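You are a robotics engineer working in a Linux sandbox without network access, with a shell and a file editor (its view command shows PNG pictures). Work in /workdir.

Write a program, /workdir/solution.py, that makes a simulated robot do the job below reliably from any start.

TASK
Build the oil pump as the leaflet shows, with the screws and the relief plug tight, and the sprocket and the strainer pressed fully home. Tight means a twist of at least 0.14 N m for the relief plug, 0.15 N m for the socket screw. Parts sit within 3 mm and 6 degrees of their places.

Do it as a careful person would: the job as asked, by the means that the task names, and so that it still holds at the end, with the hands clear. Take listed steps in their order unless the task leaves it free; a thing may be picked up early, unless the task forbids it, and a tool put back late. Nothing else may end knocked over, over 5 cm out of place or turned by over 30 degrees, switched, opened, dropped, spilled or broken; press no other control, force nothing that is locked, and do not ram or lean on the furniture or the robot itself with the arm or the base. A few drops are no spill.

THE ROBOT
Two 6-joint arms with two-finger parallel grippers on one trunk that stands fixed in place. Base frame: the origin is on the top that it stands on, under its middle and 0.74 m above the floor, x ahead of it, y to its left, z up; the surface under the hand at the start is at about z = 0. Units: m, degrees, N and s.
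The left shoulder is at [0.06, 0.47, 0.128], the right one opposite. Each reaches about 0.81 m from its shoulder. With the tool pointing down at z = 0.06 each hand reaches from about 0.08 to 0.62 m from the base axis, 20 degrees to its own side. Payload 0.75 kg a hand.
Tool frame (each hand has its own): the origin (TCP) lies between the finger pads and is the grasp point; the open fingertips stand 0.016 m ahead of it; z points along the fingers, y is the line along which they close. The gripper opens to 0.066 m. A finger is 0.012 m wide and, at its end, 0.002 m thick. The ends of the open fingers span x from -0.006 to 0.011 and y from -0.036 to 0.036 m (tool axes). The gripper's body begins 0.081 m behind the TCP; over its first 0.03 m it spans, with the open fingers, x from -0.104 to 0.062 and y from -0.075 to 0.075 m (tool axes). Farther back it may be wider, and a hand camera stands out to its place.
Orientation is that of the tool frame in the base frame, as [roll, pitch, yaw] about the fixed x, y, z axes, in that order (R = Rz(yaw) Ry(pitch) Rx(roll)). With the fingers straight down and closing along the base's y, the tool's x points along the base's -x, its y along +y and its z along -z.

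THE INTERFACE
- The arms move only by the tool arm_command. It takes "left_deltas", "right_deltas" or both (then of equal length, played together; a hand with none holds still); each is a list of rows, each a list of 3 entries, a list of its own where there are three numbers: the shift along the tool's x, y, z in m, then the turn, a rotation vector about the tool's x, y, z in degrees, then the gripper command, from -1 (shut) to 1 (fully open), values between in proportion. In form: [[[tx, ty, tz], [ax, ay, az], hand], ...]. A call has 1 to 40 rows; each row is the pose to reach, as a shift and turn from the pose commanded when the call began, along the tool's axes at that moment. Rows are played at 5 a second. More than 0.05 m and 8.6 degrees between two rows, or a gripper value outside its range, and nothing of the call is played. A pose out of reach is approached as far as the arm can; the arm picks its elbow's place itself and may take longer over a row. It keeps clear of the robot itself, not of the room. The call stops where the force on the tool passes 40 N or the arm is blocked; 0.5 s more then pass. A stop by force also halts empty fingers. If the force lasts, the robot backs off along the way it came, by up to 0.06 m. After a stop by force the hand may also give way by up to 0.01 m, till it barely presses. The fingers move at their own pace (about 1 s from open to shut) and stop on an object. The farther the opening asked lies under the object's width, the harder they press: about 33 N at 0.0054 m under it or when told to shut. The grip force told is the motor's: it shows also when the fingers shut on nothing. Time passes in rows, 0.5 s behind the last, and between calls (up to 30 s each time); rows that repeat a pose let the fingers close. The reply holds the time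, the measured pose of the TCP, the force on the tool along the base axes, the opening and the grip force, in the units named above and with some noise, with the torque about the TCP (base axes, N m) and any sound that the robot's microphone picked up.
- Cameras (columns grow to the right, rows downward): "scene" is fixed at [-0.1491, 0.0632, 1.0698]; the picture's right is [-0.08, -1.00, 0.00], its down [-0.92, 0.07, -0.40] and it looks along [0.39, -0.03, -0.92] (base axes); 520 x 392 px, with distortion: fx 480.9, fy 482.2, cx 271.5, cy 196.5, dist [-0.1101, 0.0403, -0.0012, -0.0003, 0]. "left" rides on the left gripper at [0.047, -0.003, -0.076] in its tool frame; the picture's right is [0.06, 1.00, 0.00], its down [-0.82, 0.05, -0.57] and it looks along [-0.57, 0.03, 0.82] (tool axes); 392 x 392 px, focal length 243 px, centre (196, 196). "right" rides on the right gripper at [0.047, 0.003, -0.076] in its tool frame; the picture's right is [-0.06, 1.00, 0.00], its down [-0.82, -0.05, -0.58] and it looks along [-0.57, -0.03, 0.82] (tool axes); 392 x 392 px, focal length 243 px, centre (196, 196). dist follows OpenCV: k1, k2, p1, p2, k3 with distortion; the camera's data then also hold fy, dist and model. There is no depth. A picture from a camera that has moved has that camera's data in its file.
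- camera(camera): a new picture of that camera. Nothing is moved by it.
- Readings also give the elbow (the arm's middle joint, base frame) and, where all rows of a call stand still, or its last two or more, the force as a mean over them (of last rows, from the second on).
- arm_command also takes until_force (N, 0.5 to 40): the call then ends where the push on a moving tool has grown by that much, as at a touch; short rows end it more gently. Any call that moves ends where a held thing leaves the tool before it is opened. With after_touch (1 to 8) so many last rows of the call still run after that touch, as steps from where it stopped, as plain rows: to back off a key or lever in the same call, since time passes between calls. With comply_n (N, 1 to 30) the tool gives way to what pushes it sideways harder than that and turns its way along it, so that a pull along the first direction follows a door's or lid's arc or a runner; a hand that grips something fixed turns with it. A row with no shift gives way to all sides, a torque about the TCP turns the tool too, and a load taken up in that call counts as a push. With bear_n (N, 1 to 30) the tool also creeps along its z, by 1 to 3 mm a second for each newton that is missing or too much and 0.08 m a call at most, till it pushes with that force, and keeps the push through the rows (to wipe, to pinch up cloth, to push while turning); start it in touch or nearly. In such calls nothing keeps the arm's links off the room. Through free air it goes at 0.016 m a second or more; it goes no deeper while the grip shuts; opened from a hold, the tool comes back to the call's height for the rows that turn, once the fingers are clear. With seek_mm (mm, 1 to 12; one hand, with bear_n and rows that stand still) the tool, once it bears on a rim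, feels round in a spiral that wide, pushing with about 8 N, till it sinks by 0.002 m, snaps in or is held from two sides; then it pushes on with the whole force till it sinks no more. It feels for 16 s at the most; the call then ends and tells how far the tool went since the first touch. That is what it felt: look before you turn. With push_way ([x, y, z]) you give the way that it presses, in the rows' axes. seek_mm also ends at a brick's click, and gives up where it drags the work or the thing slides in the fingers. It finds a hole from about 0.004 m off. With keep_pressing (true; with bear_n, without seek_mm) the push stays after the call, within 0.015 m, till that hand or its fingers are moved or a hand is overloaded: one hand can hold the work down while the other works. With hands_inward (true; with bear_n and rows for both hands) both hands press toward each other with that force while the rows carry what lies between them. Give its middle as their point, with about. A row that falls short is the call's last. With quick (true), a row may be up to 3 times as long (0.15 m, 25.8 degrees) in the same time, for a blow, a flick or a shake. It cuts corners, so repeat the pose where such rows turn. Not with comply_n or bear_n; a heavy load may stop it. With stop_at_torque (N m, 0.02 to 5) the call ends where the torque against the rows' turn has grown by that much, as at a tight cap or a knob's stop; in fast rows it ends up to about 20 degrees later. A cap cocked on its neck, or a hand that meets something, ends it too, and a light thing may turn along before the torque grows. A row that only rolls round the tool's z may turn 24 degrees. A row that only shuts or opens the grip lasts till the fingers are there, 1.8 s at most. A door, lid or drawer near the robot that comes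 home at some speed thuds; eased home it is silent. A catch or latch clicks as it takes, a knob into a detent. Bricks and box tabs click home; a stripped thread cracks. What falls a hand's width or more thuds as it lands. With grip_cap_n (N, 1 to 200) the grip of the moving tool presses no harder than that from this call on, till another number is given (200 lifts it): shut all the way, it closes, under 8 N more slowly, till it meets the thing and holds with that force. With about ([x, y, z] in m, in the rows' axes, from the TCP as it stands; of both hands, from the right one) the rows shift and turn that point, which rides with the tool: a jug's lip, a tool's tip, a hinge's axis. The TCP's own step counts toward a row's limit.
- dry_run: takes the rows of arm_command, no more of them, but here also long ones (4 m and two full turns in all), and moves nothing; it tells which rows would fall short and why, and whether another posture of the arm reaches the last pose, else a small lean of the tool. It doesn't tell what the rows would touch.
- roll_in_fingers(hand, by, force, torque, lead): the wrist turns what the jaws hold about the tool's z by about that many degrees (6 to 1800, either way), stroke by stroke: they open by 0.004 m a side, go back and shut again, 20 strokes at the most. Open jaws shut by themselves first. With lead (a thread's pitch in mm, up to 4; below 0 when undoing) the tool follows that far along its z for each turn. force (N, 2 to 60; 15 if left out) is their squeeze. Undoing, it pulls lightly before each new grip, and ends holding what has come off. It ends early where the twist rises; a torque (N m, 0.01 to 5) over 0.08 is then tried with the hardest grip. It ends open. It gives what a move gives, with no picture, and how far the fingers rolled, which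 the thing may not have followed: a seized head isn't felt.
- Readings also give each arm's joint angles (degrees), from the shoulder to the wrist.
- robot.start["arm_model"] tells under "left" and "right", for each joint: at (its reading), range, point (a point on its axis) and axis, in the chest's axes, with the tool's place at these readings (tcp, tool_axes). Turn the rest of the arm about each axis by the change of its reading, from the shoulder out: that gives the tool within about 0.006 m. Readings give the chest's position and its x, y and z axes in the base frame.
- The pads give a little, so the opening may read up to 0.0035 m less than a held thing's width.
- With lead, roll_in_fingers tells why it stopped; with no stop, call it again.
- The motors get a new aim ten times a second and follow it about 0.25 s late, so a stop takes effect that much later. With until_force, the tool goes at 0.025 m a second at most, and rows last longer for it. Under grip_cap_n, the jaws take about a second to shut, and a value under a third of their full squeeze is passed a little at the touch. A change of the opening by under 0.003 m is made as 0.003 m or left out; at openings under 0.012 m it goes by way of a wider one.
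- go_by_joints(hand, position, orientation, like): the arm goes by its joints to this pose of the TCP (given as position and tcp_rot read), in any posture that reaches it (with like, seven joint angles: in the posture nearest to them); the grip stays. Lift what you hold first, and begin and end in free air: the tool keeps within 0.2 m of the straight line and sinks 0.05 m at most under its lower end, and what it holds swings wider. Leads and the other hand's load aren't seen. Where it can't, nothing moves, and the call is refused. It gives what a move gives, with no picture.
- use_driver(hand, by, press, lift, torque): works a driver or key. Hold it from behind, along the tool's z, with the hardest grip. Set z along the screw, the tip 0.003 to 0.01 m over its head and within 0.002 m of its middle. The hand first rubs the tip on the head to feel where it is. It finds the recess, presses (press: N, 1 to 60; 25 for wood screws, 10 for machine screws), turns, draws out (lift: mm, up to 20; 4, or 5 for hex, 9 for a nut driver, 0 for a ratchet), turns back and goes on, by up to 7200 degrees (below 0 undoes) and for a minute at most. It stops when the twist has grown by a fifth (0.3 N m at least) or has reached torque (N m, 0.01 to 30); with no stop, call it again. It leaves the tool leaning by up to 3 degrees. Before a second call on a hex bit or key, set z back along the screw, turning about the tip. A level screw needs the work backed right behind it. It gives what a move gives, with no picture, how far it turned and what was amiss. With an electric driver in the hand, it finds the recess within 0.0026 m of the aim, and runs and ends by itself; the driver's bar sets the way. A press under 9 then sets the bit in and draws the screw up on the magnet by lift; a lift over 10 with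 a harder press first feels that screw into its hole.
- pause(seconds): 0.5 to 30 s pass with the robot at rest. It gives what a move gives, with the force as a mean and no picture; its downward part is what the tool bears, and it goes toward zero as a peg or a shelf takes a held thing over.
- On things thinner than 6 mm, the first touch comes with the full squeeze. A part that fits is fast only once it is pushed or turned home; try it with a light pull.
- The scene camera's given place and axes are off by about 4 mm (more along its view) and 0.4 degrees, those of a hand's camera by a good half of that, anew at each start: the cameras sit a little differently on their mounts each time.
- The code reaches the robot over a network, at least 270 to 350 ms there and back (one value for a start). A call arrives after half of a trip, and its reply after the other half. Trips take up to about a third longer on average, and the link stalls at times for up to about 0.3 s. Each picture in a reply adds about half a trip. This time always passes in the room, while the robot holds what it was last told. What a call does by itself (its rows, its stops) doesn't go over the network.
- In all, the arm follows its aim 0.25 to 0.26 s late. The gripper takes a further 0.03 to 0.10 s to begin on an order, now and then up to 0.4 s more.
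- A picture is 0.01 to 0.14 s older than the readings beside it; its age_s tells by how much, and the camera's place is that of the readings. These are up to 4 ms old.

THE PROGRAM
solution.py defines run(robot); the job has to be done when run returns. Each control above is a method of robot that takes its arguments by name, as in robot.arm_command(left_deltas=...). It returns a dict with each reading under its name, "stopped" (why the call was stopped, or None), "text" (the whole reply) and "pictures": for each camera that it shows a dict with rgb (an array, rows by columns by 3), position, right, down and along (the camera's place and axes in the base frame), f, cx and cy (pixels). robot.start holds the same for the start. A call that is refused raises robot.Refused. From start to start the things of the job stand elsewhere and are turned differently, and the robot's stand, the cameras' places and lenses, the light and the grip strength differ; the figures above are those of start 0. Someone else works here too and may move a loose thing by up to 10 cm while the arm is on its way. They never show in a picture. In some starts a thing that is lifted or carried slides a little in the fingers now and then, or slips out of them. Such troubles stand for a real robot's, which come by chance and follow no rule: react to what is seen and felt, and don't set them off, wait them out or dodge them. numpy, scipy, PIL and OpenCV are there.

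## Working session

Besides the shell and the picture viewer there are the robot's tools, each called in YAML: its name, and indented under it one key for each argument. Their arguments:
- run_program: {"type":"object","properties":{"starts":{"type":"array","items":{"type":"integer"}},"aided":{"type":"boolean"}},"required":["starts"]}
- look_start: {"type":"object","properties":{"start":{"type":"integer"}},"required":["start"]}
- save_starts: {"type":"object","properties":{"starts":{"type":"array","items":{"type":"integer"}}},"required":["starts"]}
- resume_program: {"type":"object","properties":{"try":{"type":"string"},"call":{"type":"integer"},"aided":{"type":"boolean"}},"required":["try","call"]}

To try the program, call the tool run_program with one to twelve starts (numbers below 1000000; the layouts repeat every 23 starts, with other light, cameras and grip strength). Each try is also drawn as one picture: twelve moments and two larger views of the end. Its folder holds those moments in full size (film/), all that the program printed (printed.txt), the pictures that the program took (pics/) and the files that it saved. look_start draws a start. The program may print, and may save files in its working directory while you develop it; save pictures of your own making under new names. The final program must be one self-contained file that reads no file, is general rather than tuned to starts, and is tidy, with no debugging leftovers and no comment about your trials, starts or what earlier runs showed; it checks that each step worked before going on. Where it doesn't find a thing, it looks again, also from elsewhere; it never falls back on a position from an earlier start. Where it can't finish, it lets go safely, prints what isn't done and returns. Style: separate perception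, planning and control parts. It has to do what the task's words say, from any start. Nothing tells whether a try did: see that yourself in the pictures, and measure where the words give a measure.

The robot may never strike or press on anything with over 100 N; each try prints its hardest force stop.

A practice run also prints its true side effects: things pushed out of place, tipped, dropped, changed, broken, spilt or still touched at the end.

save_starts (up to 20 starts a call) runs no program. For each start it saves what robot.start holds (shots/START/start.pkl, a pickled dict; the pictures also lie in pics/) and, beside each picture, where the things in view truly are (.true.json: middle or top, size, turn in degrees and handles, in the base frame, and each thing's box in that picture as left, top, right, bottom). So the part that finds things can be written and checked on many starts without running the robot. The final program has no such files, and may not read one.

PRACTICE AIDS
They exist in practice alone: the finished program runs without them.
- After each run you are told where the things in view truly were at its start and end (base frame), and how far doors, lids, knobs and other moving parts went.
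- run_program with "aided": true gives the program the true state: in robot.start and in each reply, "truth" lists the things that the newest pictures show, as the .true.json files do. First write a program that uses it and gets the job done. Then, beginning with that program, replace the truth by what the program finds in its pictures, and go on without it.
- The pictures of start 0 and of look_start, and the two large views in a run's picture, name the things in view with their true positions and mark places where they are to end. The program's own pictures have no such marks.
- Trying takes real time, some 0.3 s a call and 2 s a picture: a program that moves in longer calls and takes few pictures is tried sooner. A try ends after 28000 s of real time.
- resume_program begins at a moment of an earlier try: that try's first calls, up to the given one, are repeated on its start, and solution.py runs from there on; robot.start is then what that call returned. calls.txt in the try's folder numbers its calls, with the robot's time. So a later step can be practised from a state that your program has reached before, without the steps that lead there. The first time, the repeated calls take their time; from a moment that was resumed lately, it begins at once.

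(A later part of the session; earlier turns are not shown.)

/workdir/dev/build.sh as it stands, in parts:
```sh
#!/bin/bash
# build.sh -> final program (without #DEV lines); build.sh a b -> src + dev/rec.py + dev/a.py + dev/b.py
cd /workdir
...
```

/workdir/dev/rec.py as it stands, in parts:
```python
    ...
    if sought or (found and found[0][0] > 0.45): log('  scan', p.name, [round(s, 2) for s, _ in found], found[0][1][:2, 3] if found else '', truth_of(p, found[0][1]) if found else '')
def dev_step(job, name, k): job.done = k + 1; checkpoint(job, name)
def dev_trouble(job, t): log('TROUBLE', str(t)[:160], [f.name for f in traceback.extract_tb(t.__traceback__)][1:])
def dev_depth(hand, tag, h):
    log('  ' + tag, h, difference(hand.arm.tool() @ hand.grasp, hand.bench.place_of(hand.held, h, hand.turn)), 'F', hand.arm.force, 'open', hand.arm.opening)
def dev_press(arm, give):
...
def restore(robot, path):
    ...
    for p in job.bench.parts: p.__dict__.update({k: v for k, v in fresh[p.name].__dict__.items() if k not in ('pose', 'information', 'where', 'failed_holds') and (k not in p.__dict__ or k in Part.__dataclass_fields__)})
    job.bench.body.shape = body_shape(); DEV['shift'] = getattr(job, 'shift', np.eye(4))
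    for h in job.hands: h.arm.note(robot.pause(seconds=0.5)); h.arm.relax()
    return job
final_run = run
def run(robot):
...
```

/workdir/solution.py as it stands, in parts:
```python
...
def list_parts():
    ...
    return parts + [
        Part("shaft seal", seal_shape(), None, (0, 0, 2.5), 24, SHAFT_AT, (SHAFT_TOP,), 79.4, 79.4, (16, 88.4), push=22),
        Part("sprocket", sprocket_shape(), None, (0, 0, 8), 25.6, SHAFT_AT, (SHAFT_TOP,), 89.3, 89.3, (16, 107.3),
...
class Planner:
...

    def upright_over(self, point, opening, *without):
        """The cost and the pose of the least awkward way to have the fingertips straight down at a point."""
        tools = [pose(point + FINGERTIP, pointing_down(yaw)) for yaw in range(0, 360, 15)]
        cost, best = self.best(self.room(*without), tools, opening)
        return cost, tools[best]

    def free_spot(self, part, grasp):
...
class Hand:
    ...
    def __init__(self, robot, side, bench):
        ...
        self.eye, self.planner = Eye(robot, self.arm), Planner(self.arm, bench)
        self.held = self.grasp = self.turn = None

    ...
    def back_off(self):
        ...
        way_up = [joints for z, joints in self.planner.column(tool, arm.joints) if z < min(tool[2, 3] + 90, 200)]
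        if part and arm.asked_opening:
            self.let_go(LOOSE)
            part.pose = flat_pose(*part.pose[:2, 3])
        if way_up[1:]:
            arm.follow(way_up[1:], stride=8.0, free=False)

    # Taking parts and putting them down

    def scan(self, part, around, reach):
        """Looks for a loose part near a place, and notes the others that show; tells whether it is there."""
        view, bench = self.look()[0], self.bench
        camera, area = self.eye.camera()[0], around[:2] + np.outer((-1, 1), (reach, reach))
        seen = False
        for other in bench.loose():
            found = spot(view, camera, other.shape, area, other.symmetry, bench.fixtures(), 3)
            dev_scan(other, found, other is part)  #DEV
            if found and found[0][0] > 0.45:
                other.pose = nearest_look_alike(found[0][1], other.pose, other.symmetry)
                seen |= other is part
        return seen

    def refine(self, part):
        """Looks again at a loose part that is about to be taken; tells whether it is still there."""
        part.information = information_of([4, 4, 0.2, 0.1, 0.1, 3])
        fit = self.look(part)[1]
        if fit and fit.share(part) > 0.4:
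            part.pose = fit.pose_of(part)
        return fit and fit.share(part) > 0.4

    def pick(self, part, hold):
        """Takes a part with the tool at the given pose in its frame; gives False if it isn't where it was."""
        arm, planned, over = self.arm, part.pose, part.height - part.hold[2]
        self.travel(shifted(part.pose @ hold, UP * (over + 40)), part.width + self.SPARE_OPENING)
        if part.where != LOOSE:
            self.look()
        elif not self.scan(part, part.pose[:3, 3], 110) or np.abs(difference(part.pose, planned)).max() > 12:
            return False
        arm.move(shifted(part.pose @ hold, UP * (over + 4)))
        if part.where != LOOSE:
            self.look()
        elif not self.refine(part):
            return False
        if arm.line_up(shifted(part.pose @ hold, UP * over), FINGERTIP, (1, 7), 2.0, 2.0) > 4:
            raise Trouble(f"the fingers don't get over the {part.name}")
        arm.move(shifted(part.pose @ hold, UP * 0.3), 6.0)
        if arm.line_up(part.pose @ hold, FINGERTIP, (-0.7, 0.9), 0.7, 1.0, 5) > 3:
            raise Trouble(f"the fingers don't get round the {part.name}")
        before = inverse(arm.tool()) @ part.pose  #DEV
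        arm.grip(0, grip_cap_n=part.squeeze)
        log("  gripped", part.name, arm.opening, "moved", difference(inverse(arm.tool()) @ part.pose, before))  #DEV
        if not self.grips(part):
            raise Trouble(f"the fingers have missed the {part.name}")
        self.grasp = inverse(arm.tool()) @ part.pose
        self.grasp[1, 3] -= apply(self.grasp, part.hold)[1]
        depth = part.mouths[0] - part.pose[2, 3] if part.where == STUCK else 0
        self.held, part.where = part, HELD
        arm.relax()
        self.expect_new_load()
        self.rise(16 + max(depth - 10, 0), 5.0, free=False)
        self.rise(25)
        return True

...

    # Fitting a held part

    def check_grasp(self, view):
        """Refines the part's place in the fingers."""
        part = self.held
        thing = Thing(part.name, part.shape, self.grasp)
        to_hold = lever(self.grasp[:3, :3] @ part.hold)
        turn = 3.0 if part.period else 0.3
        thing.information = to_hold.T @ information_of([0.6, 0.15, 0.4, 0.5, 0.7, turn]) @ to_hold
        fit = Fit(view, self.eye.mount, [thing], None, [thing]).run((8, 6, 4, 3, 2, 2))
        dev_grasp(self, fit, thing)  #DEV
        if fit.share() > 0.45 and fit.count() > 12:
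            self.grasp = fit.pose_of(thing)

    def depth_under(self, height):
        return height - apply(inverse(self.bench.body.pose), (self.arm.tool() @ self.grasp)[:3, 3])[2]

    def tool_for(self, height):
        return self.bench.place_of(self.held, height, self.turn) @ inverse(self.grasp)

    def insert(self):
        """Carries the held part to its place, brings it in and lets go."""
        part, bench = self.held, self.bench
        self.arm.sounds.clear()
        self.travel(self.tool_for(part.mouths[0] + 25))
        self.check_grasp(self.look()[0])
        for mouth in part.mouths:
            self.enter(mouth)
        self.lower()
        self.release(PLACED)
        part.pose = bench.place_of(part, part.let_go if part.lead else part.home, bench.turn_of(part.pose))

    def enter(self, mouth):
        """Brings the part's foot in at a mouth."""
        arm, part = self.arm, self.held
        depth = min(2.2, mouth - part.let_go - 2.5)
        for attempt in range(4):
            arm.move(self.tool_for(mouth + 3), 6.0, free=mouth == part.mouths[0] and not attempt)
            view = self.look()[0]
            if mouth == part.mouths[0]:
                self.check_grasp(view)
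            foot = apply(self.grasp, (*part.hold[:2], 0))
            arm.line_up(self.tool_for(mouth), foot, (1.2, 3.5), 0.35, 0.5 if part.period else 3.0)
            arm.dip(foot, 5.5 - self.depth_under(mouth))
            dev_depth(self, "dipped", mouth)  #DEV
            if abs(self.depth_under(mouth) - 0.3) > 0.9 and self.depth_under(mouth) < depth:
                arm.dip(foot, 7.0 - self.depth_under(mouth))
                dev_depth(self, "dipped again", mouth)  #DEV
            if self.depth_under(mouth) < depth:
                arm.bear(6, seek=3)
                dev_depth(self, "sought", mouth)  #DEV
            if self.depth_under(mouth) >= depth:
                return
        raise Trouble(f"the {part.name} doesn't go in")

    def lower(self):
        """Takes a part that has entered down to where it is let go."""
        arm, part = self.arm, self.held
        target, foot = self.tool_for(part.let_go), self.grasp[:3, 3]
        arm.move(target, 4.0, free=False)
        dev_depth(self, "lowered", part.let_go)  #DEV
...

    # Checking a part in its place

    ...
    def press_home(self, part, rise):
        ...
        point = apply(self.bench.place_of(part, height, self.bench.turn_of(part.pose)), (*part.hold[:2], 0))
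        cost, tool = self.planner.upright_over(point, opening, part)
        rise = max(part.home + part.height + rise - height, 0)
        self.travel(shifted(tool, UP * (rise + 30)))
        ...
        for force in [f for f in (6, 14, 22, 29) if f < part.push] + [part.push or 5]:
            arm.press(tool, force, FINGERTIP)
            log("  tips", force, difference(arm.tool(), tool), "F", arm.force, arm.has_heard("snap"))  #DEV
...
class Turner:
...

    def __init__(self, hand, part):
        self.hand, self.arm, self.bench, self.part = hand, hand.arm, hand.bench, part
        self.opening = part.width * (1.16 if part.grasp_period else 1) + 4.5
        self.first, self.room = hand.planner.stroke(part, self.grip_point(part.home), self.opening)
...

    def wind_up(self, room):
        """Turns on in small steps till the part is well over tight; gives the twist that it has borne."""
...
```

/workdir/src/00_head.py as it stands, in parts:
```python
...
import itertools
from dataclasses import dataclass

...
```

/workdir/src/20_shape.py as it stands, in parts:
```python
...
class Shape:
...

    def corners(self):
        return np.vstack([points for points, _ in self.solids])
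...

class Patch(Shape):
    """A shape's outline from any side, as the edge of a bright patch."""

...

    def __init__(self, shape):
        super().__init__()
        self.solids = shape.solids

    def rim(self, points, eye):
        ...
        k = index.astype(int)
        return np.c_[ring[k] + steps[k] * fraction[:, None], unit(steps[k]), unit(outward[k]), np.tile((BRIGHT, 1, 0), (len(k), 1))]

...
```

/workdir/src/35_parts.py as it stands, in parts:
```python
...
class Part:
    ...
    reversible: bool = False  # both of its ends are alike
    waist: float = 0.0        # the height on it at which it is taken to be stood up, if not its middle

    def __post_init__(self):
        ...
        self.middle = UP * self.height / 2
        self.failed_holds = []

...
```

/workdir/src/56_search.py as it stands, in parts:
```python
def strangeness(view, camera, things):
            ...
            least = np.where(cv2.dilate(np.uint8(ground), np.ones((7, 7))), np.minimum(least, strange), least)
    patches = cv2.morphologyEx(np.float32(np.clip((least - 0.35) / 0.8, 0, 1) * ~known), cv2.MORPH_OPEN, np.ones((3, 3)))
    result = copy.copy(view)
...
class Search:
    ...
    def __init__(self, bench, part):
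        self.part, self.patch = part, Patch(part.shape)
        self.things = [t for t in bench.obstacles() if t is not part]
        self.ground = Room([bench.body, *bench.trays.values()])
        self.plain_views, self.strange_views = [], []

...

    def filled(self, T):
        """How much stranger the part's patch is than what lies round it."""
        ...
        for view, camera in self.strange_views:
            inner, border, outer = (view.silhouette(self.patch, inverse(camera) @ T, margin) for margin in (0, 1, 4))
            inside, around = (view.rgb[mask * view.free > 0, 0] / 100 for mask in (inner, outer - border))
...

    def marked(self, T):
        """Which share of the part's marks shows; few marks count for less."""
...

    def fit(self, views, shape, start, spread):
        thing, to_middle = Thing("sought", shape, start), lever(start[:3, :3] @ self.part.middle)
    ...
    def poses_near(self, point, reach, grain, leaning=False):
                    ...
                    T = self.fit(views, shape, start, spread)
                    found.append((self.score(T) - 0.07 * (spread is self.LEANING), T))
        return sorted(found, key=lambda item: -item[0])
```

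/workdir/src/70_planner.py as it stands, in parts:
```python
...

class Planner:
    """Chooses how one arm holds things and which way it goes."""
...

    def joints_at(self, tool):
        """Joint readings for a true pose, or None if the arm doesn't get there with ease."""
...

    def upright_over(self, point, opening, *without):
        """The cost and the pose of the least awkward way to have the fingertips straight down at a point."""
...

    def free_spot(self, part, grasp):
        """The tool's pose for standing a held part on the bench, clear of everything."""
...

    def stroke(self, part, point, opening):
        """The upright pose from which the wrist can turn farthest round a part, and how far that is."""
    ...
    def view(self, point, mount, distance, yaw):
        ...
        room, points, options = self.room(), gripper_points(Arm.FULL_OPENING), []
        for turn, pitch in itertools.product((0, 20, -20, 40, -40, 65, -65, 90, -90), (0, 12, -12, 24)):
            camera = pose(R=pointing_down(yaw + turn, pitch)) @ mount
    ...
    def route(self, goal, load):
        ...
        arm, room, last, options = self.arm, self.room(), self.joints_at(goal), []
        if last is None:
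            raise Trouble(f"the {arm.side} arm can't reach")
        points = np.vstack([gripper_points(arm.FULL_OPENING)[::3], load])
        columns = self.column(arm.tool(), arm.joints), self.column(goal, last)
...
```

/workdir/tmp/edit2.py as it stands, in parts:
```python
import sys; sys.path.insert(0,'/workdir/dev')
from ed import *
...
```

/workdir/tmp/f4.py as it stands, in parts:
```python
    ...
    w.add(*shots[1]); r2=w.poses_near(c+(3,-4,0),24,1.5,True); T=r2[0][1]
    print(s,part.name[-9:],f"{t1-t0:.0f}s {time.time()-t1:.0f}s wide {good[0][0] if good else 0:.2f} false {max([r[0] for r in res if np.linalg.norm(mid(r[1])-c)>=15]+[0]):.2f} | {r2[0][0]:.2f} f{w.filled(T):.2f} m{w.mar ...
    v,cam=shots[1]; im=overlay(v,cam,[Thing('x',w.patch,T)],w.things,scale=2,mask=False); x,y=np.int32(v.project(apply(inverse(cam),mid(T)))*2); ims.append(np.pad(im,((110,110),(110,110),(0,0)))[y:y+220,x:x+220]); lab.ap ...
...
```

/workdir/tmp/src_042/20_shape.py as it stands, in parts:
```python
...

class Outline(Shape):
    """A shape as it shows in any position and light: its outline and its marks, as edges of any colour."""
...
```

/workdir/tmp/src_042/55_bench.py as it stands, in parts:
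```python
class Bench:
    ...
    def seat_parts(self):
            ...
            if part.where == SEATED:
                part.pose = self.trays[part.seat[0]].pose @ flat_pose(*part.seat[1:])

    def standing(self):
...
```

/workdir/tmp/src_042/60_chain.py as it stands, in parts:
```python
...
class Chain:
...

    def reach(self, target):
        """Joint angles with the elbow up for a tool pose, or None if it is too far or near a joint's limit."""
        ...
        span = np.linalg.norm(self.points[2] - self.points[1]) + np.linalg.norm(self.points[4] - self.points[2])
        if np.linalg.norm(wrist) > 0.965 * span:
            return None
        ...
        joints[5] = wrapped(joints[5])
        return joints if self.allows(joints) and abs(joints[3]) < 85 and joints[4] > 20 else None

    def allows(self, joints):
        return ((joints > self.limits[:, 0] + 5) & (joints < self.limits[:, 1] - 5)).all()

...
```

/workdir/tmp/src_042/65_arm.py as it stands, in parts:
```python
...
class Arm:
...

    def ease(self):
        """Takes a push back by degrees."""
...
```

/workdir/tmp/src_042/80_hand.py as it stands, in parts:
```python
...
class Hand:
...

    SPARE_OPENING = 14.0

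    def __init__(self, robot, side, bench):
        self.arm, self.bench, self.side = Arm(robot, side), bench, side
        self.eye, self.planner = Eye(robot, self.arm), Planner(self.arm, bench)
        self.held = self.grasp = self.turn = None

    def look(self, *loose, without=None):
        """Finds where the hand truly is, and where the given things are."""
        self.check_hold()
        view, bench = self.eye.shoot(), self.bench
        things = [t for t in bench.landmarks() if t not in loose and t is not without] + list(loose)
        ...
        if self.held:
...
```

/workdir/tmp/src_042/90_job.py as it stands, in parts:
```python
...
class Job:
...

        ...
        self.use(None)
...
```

```bash
cd /workdir && cat > tmp/edit3.py <<'E'
import sys; sys.path.insert(0,'/workdir/dev')
from ed import *
# ---- perception
sub('20_','''    """A shape's outline from any side, as the edge of a bright patch."""''','''    """A shape's outline from any side, as edges of one channel and sign."""''')
sub('20_','''    def __init__(self, shape):
        super().__init__()
        self.solids = shape.solids
''','''    def __init__(self, shape, channel, sign):
        super().__init__()
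        self.solids, self.kind = shape.solids, (channel, sign, ALL_ROUND)
''')
sub('20_','np.tile((BRIGHT, 1, 0), (len(k), 1))]','np.tile(self.kind, (len(k), 1))]')
sub('20_','class Patch(Shape)','class Outline(Shape)')
sub('56_','''        self.part, self.patch = part, Patch(part.shape)''','''        self.part, self.patch, self.outline = part, Outline(part.shape, BRIGHT, 1), Outline(part.shape, ANY, 0)''')
sub('56_','''    patches = cv2''','''    grain = cv2.erode(cv2.GaussianBlur(np.abs(green - cv2.GaussianBlur(green, (0, 0), 1.5)), (0, 0), 1.5), np.ones((7, 7)))
    on_bench = cv2.erode(np.uint8(~np.any(grounds, axis=0) & ~known), np.ones((7, 7)))
    least += on_bench * np.maximum(grain / np.median(grain) - 3, 0) / 3
    patches = cv2''')
block('56_','    def marked(self, T):','    def fit(self','''    def shown(self, shape, T, least):
        """Which share of a shape's edges shows, counted against at least so many."""
        fits = [Fit(view, camera, [Thing("sought", shape, T)], blockers=self.things).run((2,))
                for view, camera in self.plain_views]
        return np.mean([fit.count() / max(fit.expected["sought"], least) for fit in fits])

    def score(self, T):
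        marked, corners = self.shown(self.part.shape, T, 130), apply(T, self.part.shape.corners())
        afloat = abs(self.ground.gaps(corners, np.full(len(corners), 10.0)).min()) * 10
        return max(self.filled(T), marked) + 0.4 * marked + 0.2 * self.shown(self.outline, T, 30) - 0.05 * max(afloat - 1, 0)

''')
# ---- reach
sub('60_','def reach(self, target):','def reach(self, target, ease=1.0):')
sub('60_',"""or None if it is too far or near a joint's limit.\"\"\"""","""or None if it isn't reached with that much ease.\"\"\"""")
sub('60_','> 0.965 * span','> (0.99 - 0.025 * ease) * span')
sub('60_','abs(joints[3]) < 85 and joints[4] > 20 else','abs(joints[3]) < 95 - 10 * ease and joints[4] > 12 + 8 * ease else')
# ---- planner
block('70_','    def joints_at(self','    def upright_over(','''    def bearing_of(self, point):
        outward = point - self.arm.chain.points[1]
        return np.degrees(np.arctan2(outward[1], outward[0]))

    def joints_at(self, tool):
        """Joint readings for a true pose."""
        joints = self.arm.chain.reach(tool, ease=0)
        joints = None if joints is None else self.arm.calibration.joints_for(tool, joints)
        if joints is None or not self.arm.chain.allows(joints, 1):
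            raise Trouble(f"the {self.arm.side} arm can't reach")
        return joints

    def cost(self, room, tool, points, rise=50.0, margin=1.5):
        """How awkward it is to come down to this pose from so high over it; infinite if it can't be done."""
        joints = self.arm.chain.reach(tool)
        if joints is None or abs(joints[5]) > 160 or self.arm.chain.reach(shifted(tool, UP * rise)) is None:
            return np.inf
        gaps = room.gaps(apply(tool, points), margin + 0.1 * (16 - points[:, 2]).clip(0, 110))
        if gaps.min() < 0.3:
            return np.inf
        stretch, bent = max(0, 55 - joints[2]) / 25, max(0, 45 - joints[4]) / 15
        return 4 * np.sum(np.maximum(0, 1.6 - gaps) ** 2) + stretch ** 2 + bent ** 2 + (joints[5] / 200) ** 4

    def best(self, room, tools, opening, rise=50.0):
        """The cost and the index of the least awkward of these poses."""
        points = gripper_points(opening)
        costs = [self.cost(room, tool, points, rise) for tool in tools]
        return min(costs), int(np.argmin(costs))

    def distrust(self, part, hold):
        """A cost for holds like those that have failed with this arm."""
        return sum(3.0 for side, failed in part.failed_holds
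                   if side == self.arm.side and np.linalg.norm(difference(hold, failed)[3:]) < 20)

    @staticmethod
    def holds(point, pitch, period=0):
        """Poses of the tool all round a part's axis, leaning from it by the pitch, with the fingertips at a point."""
        axes = [pointing_down(yaw, pitch) for yaw in np.arange(90, 450, period or 15)]
        return [pose(point - R @ FINGERTIP, R) for R in axes]

    def fitting(self, part):
        """The best plan for taking an upright part straight to its place."""
        room, bench, plans = self.room(part), self.bench, [Plan(np.inf)]
        fitting, height = bench.fitting_turn(part), max(part.let_go, BODY_TOP + 2 - part.hold[2])
        points = gripper_points(part.width + SPARE_OPENING)
        for pitch in self.PITCHES:
            leaning = (abs(pitch) / 14) ** 2 * (4 if part.push else 1) + (pitch > 0)
            if leaning > min(plans).cost:
                break
            holds = self.holds(part.hold, pitch, part.grasp_period)
            picks = np.array([self.cost(room, part.pose @ hold, points) + self.distrust(part, hold) for hold in holds])
            for index in np.argsort(picks)[:2 if part.period else 1]:
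                if np.isfinite(picks[index]):
                    turns = fitting + np.arange(0, 360, part.period or 15)
                    tools = [bench.place_of(part, height, turn) @ holds[index] for turn in turns]
                    cost, best = self.best(room, tools, part.width + 6, part.mouths[0] + 25 - height)
                    plans.append(Plan(leaning + picks[index] + cost, holds[index], turn=turns[best]))
        return min(plans)

    def picks(self, part):
        """For each lean against the part's axis, the best way to take it as it lies: (cost, hold)."""
        room, points, standing = self.room(part), gripper_points(part.width + SPARE_OPENING), tilt_of(part.pose) < 30
        for pitch in self.PITCHES + (-45, 45) if standing else range(-169, 181, 13):
            options = []
            for depth in (0,) if standing else (5, 3, 1):
                for hold in self.holds(part.hold if standing else part.waist, pitch, part.grasp_period * standing):
                    hold = hold @ pose(UP * depth)
                    tool = shifted(part.pose @ hold, UP * 1.5)
                    if tool[2, 2] < -0.55 and abs(tool[2, 1]) < (0.4 if standing else 0.15):
                        cost = self.cost(room, tool, points, margin=0.6) + self.distrust(part, hold)
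                        options.append((cost + 2 * (1 + tool[2, 2]) + 0.15 * (5 - depth), hold))
            if options:
                yield min(options, key=lambda option: option[0])

    def rescue(self, part):
        """The best plan for setting a part down on a free spot: upright if that can be done, else so that it can next."""
        picks = sorted((pick for pick in self.picks(part) if np.isfinite(pick[0])), key=lambda pick: pick[0])
        tilt, plans = tilt_of(part.pose), [Plan(np.inf)]
        goals = [(0, 0.0), (180, 0.0)][:1 + part.reversible] if tilt < 30 or np.abs(np.array(part.rests) - tilt).min() < 3 else []
        for goal, detour in goals + [(rest, 12.0) for rest in part.rests[1:2] if rest < 180]:
            for cost, hold in picks:
                if cost + detour < min(plans).cost:
                    plans.append(Plan(cost + detour + self.free_spot(part, inverse(hold), goal)[0], hold, tilt=goal))
        return min(plans)

    def free_spots(self, room, radius):
        """Points of the bench within easy reach with so much room round them."""
        ring = np.c_[np.vstack([arc(0, 0, r, count=24) for r in (0, radius / 2, radius)]), np.full(72, 2.5)]
        spots = [self.beside_shoulder(*place, 0)[:3, 3] for place in itertools.product((230, 290, 350), range(-105, 1, 15))]
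        return [spot_at for spot_at in spots if room.gaps(spot_at + ring, np.ones(72)).min() > 1]

    def free_spot(self, part, grasp, tilt):
        """The cost and the tool's pose for setting a held part down on the bench, at a tilt, clear of everything."""
        room, options, points = self.room(part), [(np.inf, None)], gripper_points(part.width + SPARE_OPENING)
        spin = flat_pose(0, 0, 0, 90 - np.degrees(np.arctan2(grasp[1, 1], grasp[1, 0])))
        rests = [resting(part.shape, lean, turn) @ spin for lean in {tilt, -tilt % 360} for turn in range(0, 360, 30)]
        rests = [rest for rest in rests if (rest @ inverse(grasp))[2, 2] < -0.55]
        rightings = [inverse(spin) @ hold for hold in self.holds(part.waist, 52)[6::12]] if tilt % 180 else []
        for spot_at in self.free_spots(room, 35 + np.abs(apply(rests[0], part.shape.corners())[:, :2]).max()) if rests else []:
            away = np.linalg.norm(spot_at - self.bench.body.pose[:3, 3]) / 150
            for rest in (shifted(rest, spot_at + 2 * UP) for rest in rests):
                cost = away + self.cost(room, rest @ inverse(grasp), points, margin=0.6)
                if rightings and np.isfinite(cost):
                    cost += min(self.cost(room, rest @ hold, points, margin=0.6) for hold in rightings)
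                options.append((cost, shifted(rest, -2 * UP) @ inverse(grasp)))
        return min(options, key=lambda option: option[0])

''')
block('70_','    def free_spot(self, part, grasp):','    def stroke(','')
sub('70_','class Planner:','''SPARE_OPENING = 14.0


@dataclass(order=True)
class Plan:
    """How to hold a part, and either its turn against the body as it is fitted or its tilt as it is set down."""

    cost: float
    hold: np.ndarray = field(default=None, compare=False)
    turn: float = field(default=None, compare=False)
    tilt: float = field(default=0.0, compare=False)


class Planner:''')
sub('00_','import dataclass','import dataclass, field')
sub('60_','''    def allows(self, joints):
        return ((joints > self.limits[:, 0] + 5) & (joints < self.limits[:, 1] - 5)).all()''','''    def allows(self, joints, margin=3):
        return ((joints > self.limits[:, 0] + margin) & (joints < self.limits[:, 1] - margin)).all()''')
sub('60_','if self.allows(joints) and abs','if self.allows(joints, 1 + 6 * ease) and abs')
sub('70_','''        if last is None:
            raise Trouble(f"the {arm.side} arm can't reach")
''','')
sub('70_','(0, 20, -20, 40, -40, 65, -65, 90, -90), (0, 12, -12, 24)','(0, 20, -20, 40, -40, 65, -65, 90, -90, 120, -120, 150, -150), (0, 12, -12, 24, -24, -36)')
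sub('35_','    waist: float = 0.0        # the height on it at which it is taken to be stood up, if not its middle','    waist: tuple = None       # the point at which it is taken to be stood up, if not its middle')
sub('35_','''        self.failed_holds = []''','''        self.waist = self.waist or tuple(self.middle)
        self.failed_holds = []''')
for w in (49,13,24,74): sub('35_',f'waist={w}',f'waist=(0, 0, {w})')
# ---- arm
sub('65_','''    def ease(self):''','''    def press_on(self, target, force, point):
        """Presses toward a true pose a few mm at a time, for as long as the tool gets on and nothing snaps."""
        gained = np.inf
        while gained > 2 and self.tool()[2, 3] > target[2, 3] + 0.3 and not self.has_heard("snap"):
            before = self.tool()[2, 3]
            self.press(shifted(target, UP * max(0, before - 4 - target[2, 3])), force, point)
            gained = before - self.tool()[2, 3]

    def sink(self, target):
        """Goes down to a true pose in short moves, for as long as the tool gets on."""
        while True:
            left = max(0, self.tool()[2, 3] - 13 - target[2, 3])
            self.move(shifted(target, UP * left), 4.0, free=False)
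            if left == 0 or self.tool()[2, 3] > target[2, 3] + left + 6:
                return

    def ease(self):''')
E
python tmp/edit3.py
```

```text
(no output)
```

```bash
cd /workdir && cat > tmp/edit4.py <<'E'
import sys; sys.path.insert(0,'/workdir/dev')
from ed import *
block('65_','    def press_on(','    def sink(','''    def press_on(self, target, force, point):
        """Presses toward a true pose a few mm at a time, for as long as the tool gets on and nothing snaps."""
        while True:
            before = self.tool()[2, 3]
            left = max(0, before - 4 - target[2, 3])
            self.press(shifted(target, UP * left), force, point)
            if left == 0 or self.tool()[2, 3] > before - 2 or self.has_heard("snap"):
                return

''')
sub('35_','79.4, (16, 88.4), push=22','79.4, (16, 88.4), push=28')
sub('80_','''    SPARE_OPENING = 14.0

''','')
sub('80_','self.held = self.grasp = self.turn = None','self.held = self.grasp = self.plan = None')
sub('80_','self.bench.place_of(self.held, height, self.turn)','self.bench.place_of(self.held, height, self.plan.turn)')
block('80_','        if part and arm.asked_opening:','    def refine(','''        if part and arm.asked_opening:
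            self.lose()
        if way_up[1:]:
            arm.follow(way_up[1:], stride=8.0, free=False)

    def lose(self):
        """Notes where a part that has left the fingers is to be expected."""
        part, bench = self.held, self.bench
        self.let_go(LOST)
        foot = apply(inverse(bench.place_of(part, part.mouths[0])), part.pose[:3, 3])
        if np.hypot(*foot[:2]) < 2 and foot[2] < 0:
            self.note_placed(part)
        else:
            part.pose = flat_pose(*apply(part.pose, part.middle)[:2])

    # Finding parts

    def scan(self, part, around, reach):
        """Looks for an upright part near a place, and notes the others that show; tells whether it is there."""
        view, bench = self.look()[0], self.bench
        camera, area = self.eye.camera()[0], around[:2] + np.outer((-1, 1), (reach, reach))
        seen = False
        for other in bench.loose():
            found = spot(view, camera, other.shape, area, other.symmetry, bench.fixtures(), 3)
            dev_scan(other, found, other is part)  #DEV
            if found and found[0][0] > (0.45 if other is part else 0.65):
                other.pose = nearest_look_alike(found[0][1], other.pose, other.symmetry)
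                seen |= other is part
        return seen

    def sight(self, search, point, distance, turns):
        for turn in turns:
            if self.go_to_see(point, distance, self.planner.bearing_of(point) + turn):
                search.add(self.look()[0], self.eye.camera()[0])
        return len(search.plain_views)

    def hunt(self, part, around):
        """Looks round a place for a part that may lie any way, then closely at what may be it; tells whether it is."""
        search = Search(self.bench, part)
        rough = search.poses_near(around, 150, 2.2) if self.sight(search, around, 230, (0,)) else []
        middles = np.array([apply(T, part.middle) for score, T in rough if score > 0.4]).reshape(-1, 3)
        for index in best_apart(middles, -np.arange(len(middles)), 25, 2):
            search, part.pose = Search(self.bench, part), rough[index][1]
            if self.sight(search, middles[index], 150, (-50, 50, 0)) > 1:
                score, T = search.poses_near(middles[index], 24, 1.5, leaning=True)[0]
                dev_hunt(self, part, search, rough[index], score, T)  #DEV
                if score > 0.55:
                    part.pose, part.where = T, ASTRAY
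                    return True
        return False

''')
block('80_','    def refine(','    # Fitting a held part','''    def refine(self, part):
        """Looks again at an upright part that is about to be taken; tells whether it is still there."""
        part.information = information_of([4, 4, 0.2, 0.1, 0.1, 3])
        fit = self.look(part)[1]
        if fit and fit.share(part) > 0.4:
            part.pose = fit.pose_of(part)
        return fit and fit.share(part) > 0.4

    # Taking parts and putting them down

    @staticmethod
    def overhang(T, part, tool):
        """How far a part at this pose reaches up over the fingertips."""
        return apply(T, part.shape.corners())[:, 2].max() - apply(tool, FINGERTIP)[2]

    def pick(self, part, plan):
        """Takes a part as planned; gives False if it isn't where it was."""
        arm, planned, hold = self.arm, part.pose, plan.hold
        over = self.overhang(part.pose, part, part.pose @ hold)
        self.travel(shifted(part.pose @ hold, UP * (over + 40)), part.width + SPARE_OPENING)
        if part.where != LOOSE:
            self.look()
        elif not self.scan(part, part.pose[:3, 3], 110) or np.abs(difference(part.pose, planned)).max() > 12:
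            return False
        arm.move(shifted(part.pose @ hold, UP * (over + 4)))
        if part.where not in (LOOSE, ASTRAY) or tilt_of(part.pose) > 3:
            self.look()
        elif not self.refine(part) and part.where == LOOSE:
            return False
        if arm.line_up(shifted(part.pose @ hold, UP * over), FINGERTIP, (1, 7), 2.0, 2.0) > 4:
            raise Trouble(f"the fingers don't get over the {part.name}")
        arm.move(shifted(part.pose @ hold, UP * 0.3), 6.0, free=part.where != ASTRAY)
        if arm.line_up(part.pose @ hold, FINGERTIP, (-0.7, 0.9 if plan.turn is not None else 2.5), 0.7, 1.0, 5) > 3:
            raise Trouble(f"the fingers don't get round the {part.name}")
        self.close_on(part, plan)
        return True

    def close_on(self, part, plan):
        """Shuts the fingers on a part and lifts it clear."""
        arm = self.arm
        before = inverse(arm.tool()) @ part.pose  #DEV
        arm.grip(0, grip_cap_n=part.squeeze)
        log("  gripped", part.name, arm.opening, "moved", difference(inverse(arm.tool()) @ part.pose, before))  #DEV
        if not self.grips(part):
            raise Trouble(f"the fingers have missed the {part.name}")
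        self.grasp = inverse(arm.tool()) @ part.pose
        self.grasp[1, 3] -= apply(self.grasp, apply(plan.hold, FINGERTIP))[1]
        depth = part.mouths[0] - part.pose[2, 3] if part.where == STUCK else 0
        self.held, self.plan, part.where = part, plan, HELD
        arm.relax()
        self.expect_new_load()
        self.rise(16 + max(depth - 10, 0), 5.0, free=False)
        self.rise(25)
        dev_lifted(self)  #DEV

    def expect_new_load(self):
        self.arm.friction.expect_change(0.1)
        self.arm.calibration.expect_change()

    def let_go(self, where):
        part, self.held = self.held, None
        part.pose, part.where = self.arm.tool() @ self.grasp, where
        self.expect_new_load()

    def release(self, where, spare):
        """Opens the fingers and rises clear of the part."""
        part = self.held
        self.check_hold()
        self.let_go(where)
        self.arm.grip(self.arm.opening + spare)
        self.rise(self.overhang(part.pose, part, self.arm.tool()) + 30, 8.0)

    def put_down(self):
        """Sets the held part down on a free spot of the bench."""
        part, arm, tilt = self.held, self.arm, self.plan.tilt
        cost, tool = self.planner.free_spot(part, self.grasp, tilt)
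        if not np.isfinite(cost):
            raise Trouble(f"there is no room to put the {part.name} down")
        self.travel(shifted(tool, UP * 25))
        self.look()
        arm.move(shifted(tool, UP * 7), 6.0)
        arm.line_up(tool, FINGERTIP, (5, 9), 2.0, 2.0, 3)
        arm.press_on(shifted(tool, -2 * UP), 1, apply(self.grasp, part.middle))
        dev_down(self, tool)  #DEV
        arm.ease()
        self.release(LOST if part.seat or tilt % 180 else LOOSE, SPARE_OPENING)
        part.pose = flat_pose(*apply(part.pose, part.middle)[:2], 0, yaw_of(part.pose))

''')
block('80_','    def check_grasp(','    def depth_under(','''    def check_grasp(self, view):
        """Refines the part's place in the fingers; a large part shows also whether it has slid down in them."""
        part, options = self.held, []
        to_hold = lever(self.grasp[:3, :3] @ part.hold)
        information = to_hold.T @ information_of([0.6, 0.15, 0.4, 0.5, 0.7, 3.0 if part.period else 0.3]) @ to_hold
        for slide in (0, 2.5, 5, 7.5):
            thing = Thing(part.name, part.shape, self.grasp @ pose(-slide * UP))
            thing.information = information
            fit = Fit(view, self.eye.mount, [thing], None, [thing]).run((5, 4, 3, 2, 2) if slide else (8, 6, 4, 3, 2, 2))
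            if not slide or fit.count() > 45:
                options.append((fit.count() - (6 + 2 * slide if slide else 0), fit, thing))
        _, fit, thing = max(options, key=lambda option: option[0])
        dev_grasp(self, fit, thing)  #DEV
        if fit.share() > 0.45 and fit.count() > 12:
            self.grasp = fit.pose_of(thing)

''')
block('80_','    def insert(self):','    # Checking a part','''    def insert(self):
        """Carries the held part to its place, brings it in and lets go."""
        part = self.held
        self.arm.sounds.clear()
        self.travel(self.tool_for(part.mouths[0] + 25))
        self.check_grasp(self.look()[0])
        for mouth in part.mouths:
            self.enter(mouth)
        self.lower()
        self.release(PLACED, 7)
        self.note_placed(part)

    def note_placed(self, part):
        turn = self.bench.turn_of(part.pose)
        part.pose, part.where = self.bench.place_of(part, part.let_go if part.lead else part.home, turn), PLACED

    def enter(self, mouth):
        """Brings the part's foot in at a mouth, and past the chamfer if that is the shaft's."""
        arm, part = self.arm, self.held
        depth = min(4.2 if mouth == SHAFT_TOP else 2.2, mouth - part.let_go - 2.5)
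        for attempt in range(4):
            if mouth == part.mouths[0] or attempt:
                arm.move(self.tool_for(mouth + 3), 6.0, free=not attempt)
            else:
                arm.sink(self.tool_for(mouth + 3))
            view = self.look()[0]
            if mouth == part.mouths[0]:
                self.check_grasp(view)
            if self.depth_under(mouth) < -12:
                break
            foot = apply(self.grasp, (*part.hold[:2], 0))
            arm.line_up(self.tool_for(mouth), foot, (1.2, 3.5), 0.35, 0.5 if part.period else 3.0)
            arm.dip(foot, max(5.5, depth + 2.5) - self.depth_under(mouth))
            dev_depth(self, "dipped", mouth)  #DEV
            if abs(self.depth_under(mouth) - 0.3) > 0.9 and self.depth_under(mouth) < depth:
                arm.dip(foot, max(7.0, depth + 4) - self.depth_under(mouth))
                dev_depth(self, "dipped again", mouth)  #DEV
            if self.depth_under(mouth) < depth:
                arm.bear(6, seek=3)
                dev_depth(self, "sought", mouth)  #DEV
            if self.depth_under(mouth) >= depth:
                return
        raise Trouble(f"the {part.name} doesn't go in")

    def lower(self):
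        """Takes a part that has entered down to where it is let go; a thread is set on with a light push."""
        arm, part = self.arm, self.held
        target, foot = self.tool_for(part.let_go), self.grasp[:3, 3]
        arm.sink(target)
        dev_depth(self, "lowered", part.let_go)  #DEV
        for force in (4, 8, 13, 18, 22) if part.push else (4, 8):
            if -self.depth_under(part.let_go) < (0.3 if part.push or part.lead else 1.5) or arm.has_heard("snap"):
                break
            arm.press_on(target, force, foot)
            dev_depth(self, f"pressed {force}", part.let_go)  #DEV
        arm.ease()
        if self.depth_under(part.mouths[-1] - 3 if part.push else part.let_go + 7.5) < 0:
            raise Trouble(f"the {part.name} sticks")

''')
sub('80_','            arm.press(tool, force, FINGERTIP)','            arm.press_on(tool, force, FINGERTIP)')
sub('80_','        cost, tool = self.planner.upright_over(point, opening, part)\n','        tool = self.planner.upright_over(point, opening, part)\n')
block('70_','    def upright_over(','    def stroke(','''    def upright_over(self, point, opening, *without):
        """The least awkward pose with the fingertips straight down at a point."""
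        tools = [pose(point + FINGERTIP, pointing_down(yaw)) for yaw in range(0, 360, 15)]
        return tools[self.best(self.room(*without), tools, opening)[1]]

''')
sub('80_','''    def __init__(self, hand, part):
        self.hand, self.arm, self.bench, self.part = hand, hand.arm, hand.bench, part
        self.opening = part.width * (1.16 if part.grasp_period else 1) + 4.5''','''    def __init__(self, hand, part, spare=4.5):
        self.hand, self.arm, self.bench, self.part = hand, hand.arm, hand.bench, part
        self.opening = part.width * (1.16 if part.grasp_period else 1) + spare''')
sub('80_','''    def wind_up(self''','''    def straighten(self):
        """Pinches the head from two sides and pushes it down, so that a part that leans finds its thread.

        Tells whether the head is there.
        """
        hand, arm, start = self.hand, self.arm, self.stroke()[0]
        hand.travel(shifted(start, UP * 45), self.opening)
        for angle in (0, self.part.grasp_period or 90, 0):
            tool = start @ flat_pose(0, 0, 0, min(angle, self.room))
            self.come_down(tool)
            arm.grip(0, grip_cap_n=15)
            if there := hand.grips(self.part):
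                arm.press(shifted(tool, -UP), 4, FINGERTIP)
                arm.ease()
            log("  pinched", arm.opening, difference(arm.tool(), tool))  #DEV
        arm.grip(self.opening)
        hand.rise(45)
        return there

    def wind_up(self''')
# ---- job
sub('90_','''                if attempt > 1 and self.active and self.active.held:
''','''                if self.active and self.active.held and (attempt > 1 or self.active.plan.turn is None):
''')
block('90_','    def places_to_look(','    def tighten(','''    def places_to_look(self, part):
        """Where it was and round that, where the fixed camera suspects it, and all over the bench, hidden places first."""
        if part.pose is not None:
            last = part.pose[:3, 3] * (1, 1, 0)
            yield from [last] + [last + 110 * heading(angle) for angle in range(45, 360, 90) if part.where == LOST]
        if not part.seat:
            self.use(None)
            self.overview.shoot(afresh=True)
            yield from [T[:3, 3] for share, T in self.overview.places_of(part)[:3] if share > 0.28]
        grid = [np.array([x, y, 0.0]) for x in (70, 220, 380) for y in range(-380, 501, 145)]
        yield from sorted(grid, key=lambda point: -self.overview.darkness(point))

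    def find(self, part):
        for place in self.places_to_look(part):
            hand = self.hands[int(place[1] < self.bench.body.pose[1, 3] - 80)]
            if np.linalg.norm((place - hand.arm.chain.points[1])[:2]) < 110:
                continue
            self.use(hand)
            try:
                if part.where == LOST:
                    if hand.hunt(part, place):
                        return
                elif hand.go_to_see(place, 200, hand.planner.bearing_of(place)) and hand.scan(part, place, 160):
                    return
            except Trouble as trouble:
                print(f"trouble: {trouble}")
                dev_trouble(self, trouble)  #DEV
                hand.back_off()
        if part.where == LOOSE and part.pose is not None:
            part.where = LOST
        raise Trouble(f"the {part.name} is nowhere to be seen")

    def plan(self, part):
        """The best plan for a part, and the hand for it."""
        for way in (Planner.fitting, Planner.rescue)[int(tilt_of(part.pose) > 3):]:
            plans = [way(hand.planner, part) for hand in self.hands]
            if np.isfinite(min(plans).cost):
                return min(plans), self.hands[plans.index(min(plans))]
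        part.where, part.pose = (LOST, part.pose) if part.seat or part.where == ASTRAY else (LOOSE, None)
        raise Trouble(f"the {part.name} can't be taken")

    def fetch(self, part):
        """Takes a part with the hand that fits it best; one that lies badly is first set down better."""
        missing = part.pose is None
        for _ in range(6):
            if missing or part.where == LOST:
                self.find(part)
            plan, hand = self.plan(part)
            log(part.name, hand.side, "cost", plan.cost, "tool", to_angles((part.pose @ plan.hold)[:3, :3]), "turn", plan.turn, "tilt", plan.tilt)  #DEV
            self.use(hand)
            try:
                missing = not hand.pick(part, plan)
            except Trouble:
                part.failed_holds.append((hand.side, plan.hold))
                if part.where == ASTRAY or (part.where == SEATED and len(part.failed_holds) > 1):
                    part.where = LOST
                raise
            if hand.held and plan.turn is not None:
                return
            if hand.held:
                hand.put_down()
        raise Trouble(f"the {part.name} can't be taken")

    def fit(self, part):
        """Puts a part in its place and makes sure that it is home."""
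        if part.where not in (HELD, PLACED):
            self.fetch(part)
        if part.where == HELD:
            self.active.insert()
        rise = self.active.measure(part)
        if part.lead:
            self.check_thread(part, rise)
        elif part.push and not (part.snaps and self.active.arm.has_heard("snap")):
            self.press_home(part, rise or 0.0)
        elif not part.push and not (part.sinks if rise is None else abs(rise) < 2.5):
            self.press_home(part, rise or 0.0)

    def check_thread(self, part, rise):
        if rise is None or rise > 3:
            self.use(self.hands[0])
            if not Turner(self.active, part, 15).straighten():
                part.where = LOST
                raise Trouble(f"the {part.name} isn't in its place")

    def press_home(self, part, rise):
        self.use(self.hands[0])
        left = self.active.press_home(part, rise)
        log("OVER", part.name, left)  #DEV
        if left < -3 and not part.sinks:
            part.where = LOST
            raise Trouble(f"the {part.name} isn't in its place")
        if left > (0.8 if part.snaps else 1.8) and not self.active.arm.has_heard("snap"):
            if left > (12 if part.push else 4):
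                part.where = STUCK
                part.pose = shifted(part.pose, UP * (part.pressed_at[1] + left - part.height - part.home))
            raise Trouble(f"the {part.name} stays {left:.1f} mm over its place")

''')
sub('dev/rec.py','hand.turn))','hand.plan.turn))')
sub('dev/rec.py','def dev_step(','''HUNTS = []
def dev_hunt(hand, part, search, rough, score, T):
    log('  HUNT', part.name, 'rough', rough[0], 'score', score, 'filled', search.filled(T), 'at', apply(T, part.middle), 'tilt', tilt_of(T), truth_of(part, T))
    tr = [t for t in DEV['rec'].log[-1][2].get('truth', []) if t['name'] == true_name(part.name)]
    HUNTS.append(dict(name=part.name, pics=[(l[2]['pictures'][hand.side], l[3], l[4], l[5]) for l in LOG[-len(search.plain_views):]], things=[(t.name, t.pose) for t in search.things], rough=rough[1], T=T, truth=tr, shift=DEV.get('shift', np.eye(4))))
    pickle.dump(HUNTS, open('hunts.pkl', 'wb'))
def dev_down(hand, tool): log('  DOWN', difference(hand.arm.tool(), tool), 'F', hand.arm.force, 'open', hand.arm.opening)
def dev_lifted(hand):
    if DEV.get('drop'): DEV.pop('drop')(hand)
def dev_step(''')
sub('dev/rec.py',"    job.bench.body.shape = body_shape();","    job.bench.body.shape = body_shape(); job.bench.trays['left'].shape = tray_shape(55); job.bench.trays['right'].shape = tray_shape(56); job.bench.key.shape = key_shape(); job.bench.leaflet.shape = leaflet_shape(); job.bench.trunk.shape.plain = 0\n    for h in job.hands: h.plan = getattr(h, 'plan', None)\n    pass;")
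E
python tmp/edit4.py && dev/build.sh e1 && python -m pyflakes solution.py 2>/dev/null | head; grep -n "def plan" -A3 src/90_job.py | head -5
```

```text
2458 solution.py
139:    def plan(self, part):
140-        """The best plan for a part, and the hand for it."""
141-        for way in (Planner.fitting, Planner.rescue)[int(tilt_of(part.pose) > 3):]:
142-            plans = [way(hand.planner, part) for hand in self.hands]
```

```bash
cd /workdir && cat > tmp/edit5.py <<'E'
import sys; sys.path.insert(0,'/workdir/dev')
from ed import *
sub('80_','''        search = Search(self.bench, part)
        rough =''','''        search, before = Search(self.bench, part), part.pose
        rough =''')
sub('80_','''                    return True
        return False
''','''                    return True
        part.pose = before
        return False
''')
sub('20_','''    def corners(self):''','''    def above(self, level):
        """What shows of the shape where it stands in a hole up to a level."""
        s = Shape()
        s.solids = [(np.maximum(points, (-np.inf, -np.inf, level)), planes) for points, planes in self.solids]
        return s

    def corners(self):''')
sub('55_','''                part.pose = self.trays[part.seat[0]].pose @ flat_pose(*part.seat[1:])
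''','''                part.pose = self.seat_of(part)

    def seat_of(self, part):
        return self.trays[part.seat[0]].pose @ flat_pose(*part.seat[1:])
''')
sub('56_','''        self.plain_views, self.strange_views = [], []''','''        self.seat = bench.seat_of(part) if part.seat else None
        self.plain_views, self.strange_views = [], []''')
sub('56_','def filled(self, T):','def filled(self, shape, T):')
sub('56_','view.silhouette(self.patch, inverse','view.silhouette(shape, inverse')
block('56_','    def score(self, T):','    def fit(self','''    def score(self, T, shows=None):
        """How well the part shows at this pose, or as much of it as is given."""
        marked = self.shown(self.part.shape, T, 130)
        return max(self.filled(shows or self.patch, T), marked) + 0.4 * marked + 0.2 * self.shown(self.outline, T, 30)

    def afloat(self, T):
        """How far the part is from resting on something at this pose."""
        corners = apply(T, self.part.shape.corners())
        return max(10 * abs(self.ground.gaps(corners, np.full(len(corners), 10.0)).min()) - 1, 0)

''')
sub('56_','''self.score(T) - 0.07 * (spread is self.LEANING), T))
''','''self.score(T) - 0.05 * self.afloat(T) - 0.07 * (spread is self.LEANING), T))
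        if self.seat is not None and np.abs(self.seat[:2, 3] - point[:2]).max() < reach:
            shows = self.patch.above(TRAY_TOP - self.seat[2, 3])
            found += [(self.score(self.seat @ rest, shows), self.seat @ rest) for rest in self.rests((0,), 0.6)]
''')
sub('dev/rec.py','search.filled(T)','search.filled(search.patch, T)')
sub('tmp/f4.py','w.filled(T):.2f} m{w.marked(T):.2f}','w.filled(w.patch,T):.2f}')
E
python tmp/edit5.py
cat > dev/e4.py <<'E'
def experiment(robot):
    job = Job(robot); b = job.bench; key = int(abs(robot.start['pictures']['scene']['position'][1]) * 1e4); rng = np.random.default_rng(key + SEED)
    for step in job.steps()[:3]: job.persist(*step[1:])
    pool = [p for p in b.parts if p.name not in ('screw 3', 'screw 4')]
    chosen = [pool[i] for i in sorted(rng.choice(len(pool), COUNT, replace=False))]; out = []
    if b.part('drive gear') not in chosen: b.fitting_turn = lambda part: 0.0
    for part in chosen:
        def drop(hand):
            a = hand.arm.tool(); goal = hand.tool_for(part.mouths[0] + 25); f = max(0, rng.uniform(-0.2, 0.6))
            if f > 0.02:
                at = a[:3, 3] * (1 - f) + goal[:3, 3] * f; at[2] = max(a[2, 3], rng.uniform(0.5, 1) * goal[2, 3])
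                try: hand.travel(pose(at, a[:3, :3]))
                except Trouble as t: log('nodrop travel', t)
            hand.arm.grip(hand.arm.opening + 5); robot.pause(seconds=1.0); hand.arm.grip(0); log('DROP', part.name, apply(hand.arm.tool() @ hand.grasp, part.middle)); DEV['t0'] = DEV['n']
            hand.check_hold()
        DEV['drop'] = drop
        free = part.name in ('idler pin', 'drive gear', 'dowel 1', 'dowel 2', 'relief piston', 'strainer')
        def step():
            if part.where != HELD: job.fetch(part)
            hand = job.active; hand.travel(hand.tool_for(part.mouths[0] + 25)); hand.look(); log('GOT', part.name, DEV['n'] - DEV['t0'], truth_of(part, hand.arm.tool() @ hand.grasp))
        Job.TRIES = 3
        ok = job.persist(step); out.append(part.name[-8:] + '-+'[ok]); log('RESULT', part.name, ok)
        if ok and free: log('FITTED', job.persist(job.fit, part))
        elif ok: job.persist(job.active.put_down); part.where = ASTRAY if part.where == LOST else part.where
        elif job.active: job.persist(job.clear_hands)
    print(*out)
E
echo "SEED, COUNT = 0, 2" > dev/p.py; sed -i 's/^final_run = run/final_run = run\n_print = print\ndef print(*a, **k):\n    if not str(a[0]).startswith("trouble"): _print(*a, **k)/' dev/rec.py; dev/build.sh p e4
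export OMP_NUM_THREADS=1 OPENBLAS_NUM_THREADS=1; (timeout 550 python tmp/f4.py 0 > tmp/o0.txt 2>&1 &  timeout 550 python tmp/f4.py 1 > tmp/o1.txt 2>&1; wait); cat tmp/o0.txt tmp/o1.txt | sed -E 's/  +/ /g; s/[0-9]+s [0-9]+s //' | grep -E "screw|pin|plug|dowel|Error|line"
cat > tmp/r1.py <<'E'
__name__='x'; exec(open('tmp/f4.py').read())
st=pickle.load(open('runs/041_start3/rec.pkl','rb'))[0]
class R: start=st
for s,part,shots,d,bench in load():
    if s!=11 and part.name not in('idler pin','drive gear','screw 2','relief plug'): continue
    w=Search(bench,part); w.add(*shots[0]); w.add(*shots[1]); part.pose=w.poses_near(d['centre'],10,1.5,True)[0][1]; part.where=ASTRAY; t0=time.time(); o=[]
    for side in ('left','right'):
        pl=Planner(Arm(R,side),bench); p=pl.rescue(part); o.append(f"{p.cost:.1f} tilt {p.tilt} "+('' if p.hold is None else f"lean {180-tilt_of(part.pose@p.hold):.0f}"))
    print(s,part.name,part.pose[:3,3].round(),round(tilt_of(part.pose)),o,f'{time.time()-t0:.0f}s')
E
timeout 400 python tmp/r1.py
```

```text
2506 solution.py
7 idler pin wide 0.91 false 0.35 | 0.93 f0.74 [-0. -0.1 0. ] tilt 90/90 next 0.91
7 dowel 1 wide 1.16 false 0.77 | 1.19 f0.89 [-0.7 0.3 0. ] tilt 90/90 next 1.19
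7 screw 1 wide 0.79 false 0.76 | 0.77 f0.66 [-0.8 -0.8 0.8] tilt 81/81 next 0.57
11 idler pin wide 0.91 false 0.55 | 0.60 f0.59 [-1.1 1.4 4.2] tilt 90/90 next 0.59
11 dowel 1 wide 1.09 false 0.79 | 1.17 f0.92 [0.3 0.5 0. ] tilt 90/90 next 1.16
11 lief plug wide 1.22 false 0.17 | 1.10 f0.89 [-0.4 -2.6 -0.6] tilt 0/180 next 0.98
11 screw 2 wide 1.13 false 0.94 | 1.14 f0.84 [-0.2 -0.5 0.2] tilt 0/0 next 0.72
7 lief plug wide 1.04 false 0.26 | 1.05 f0.89 [ 0.5 -1.9 1.2] tilt 47/47 next 0.97
7 screw 2 wide 0.84 false 0.77 | 0.82 f0.69 [-0.1 0.5 0.9] tilt 81/81 next 0.64
11 screw 1 wide 0.61 false 1.02 | 0.59 f-1.00 [ 0.4 0.3 -0.5] tilt 0/0 next 0.38
7 idler pin [262. 251.   6.] 90 ['2.2 tilt 0 lean 38', 'inf tilt 0.0 '] 1s
7 drive gear [264. 235.  -0.] 0 ['2.0 tilt 0 lean 0', 'inf tilt 0.0 '] 3s
7 relief plug [167. -29.   6.] 47 ['1.8 tilt 0 lean 8', '2.6 tilt 0 lean 8'] 3s
7 screw 2 [215.  -6.  12.] 81 ['inf tilt 0.0 ', 'inf tilt 0.0 '] 0s
11 idler pin [258. 113.  18.] 91 ['inf tilt 0.0 ', 'inf tilt 0.0 '] 0s
11 drive gear [230. 202.  21.] 92 ['15.9 tilt 90 lean 25', 'inf tilt 0.0 '] 1s
11 dowel 1 [162. 212.   4.] 90 ['13.5 tilt 90 lean 12', 'inf tilt 0.0 '] 3s
11 strainer [152. 191.   8.] 76 ['5.0 tilt 0 lean 24', '5.6 tilt 0 lean 24'] 1s
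11 idler gear [ 21. 250.  17.] 90 ['1.7 tilt 0 lean 38', 'inf tilt 0.0 '] 2s
11 cover [330. 318.   9.] 7 ['2.5 tilt 0 lean 7', 'inf tilt 0.0 '] 2s
11 relief piston [ 303. -121.    7.] 90 ['inf tilt 0.0 ', '15.6 tilt 90 lean 1'] 1s
11 relief spring [ 215. -139.   15.] 0 ['2.0 tilt 0 lean 24', '2.3 tilt 0 lean 0'] 8s
11 relief plug [ 187. -117.   -0.] 0 ['1.9 tilt 0 lean 14', '2.2 tilt 0 lean 0'] 2s
11 screw 1 [190. -33.  63.] 0 ['1.8 tilt 0 lean 0', '2.2 tilt 0 lean 0'] 10s
11 screw 2 [176. -57.   8.] 0 ['1.8 tilt 0 lean 0', '2.2 tilt 0 lean 0'] 9s
11 shaft seal [  37. -135.    0.] 0 ['3.1 tilt 0 lean 14', '2.2 tilt 0 lean 0'] 6s
11 sprocket [219. -80.   4.] 14 ['1.9 tilt 0 lean 14', '2.7 tilt 0 lean 4'] 6s
```

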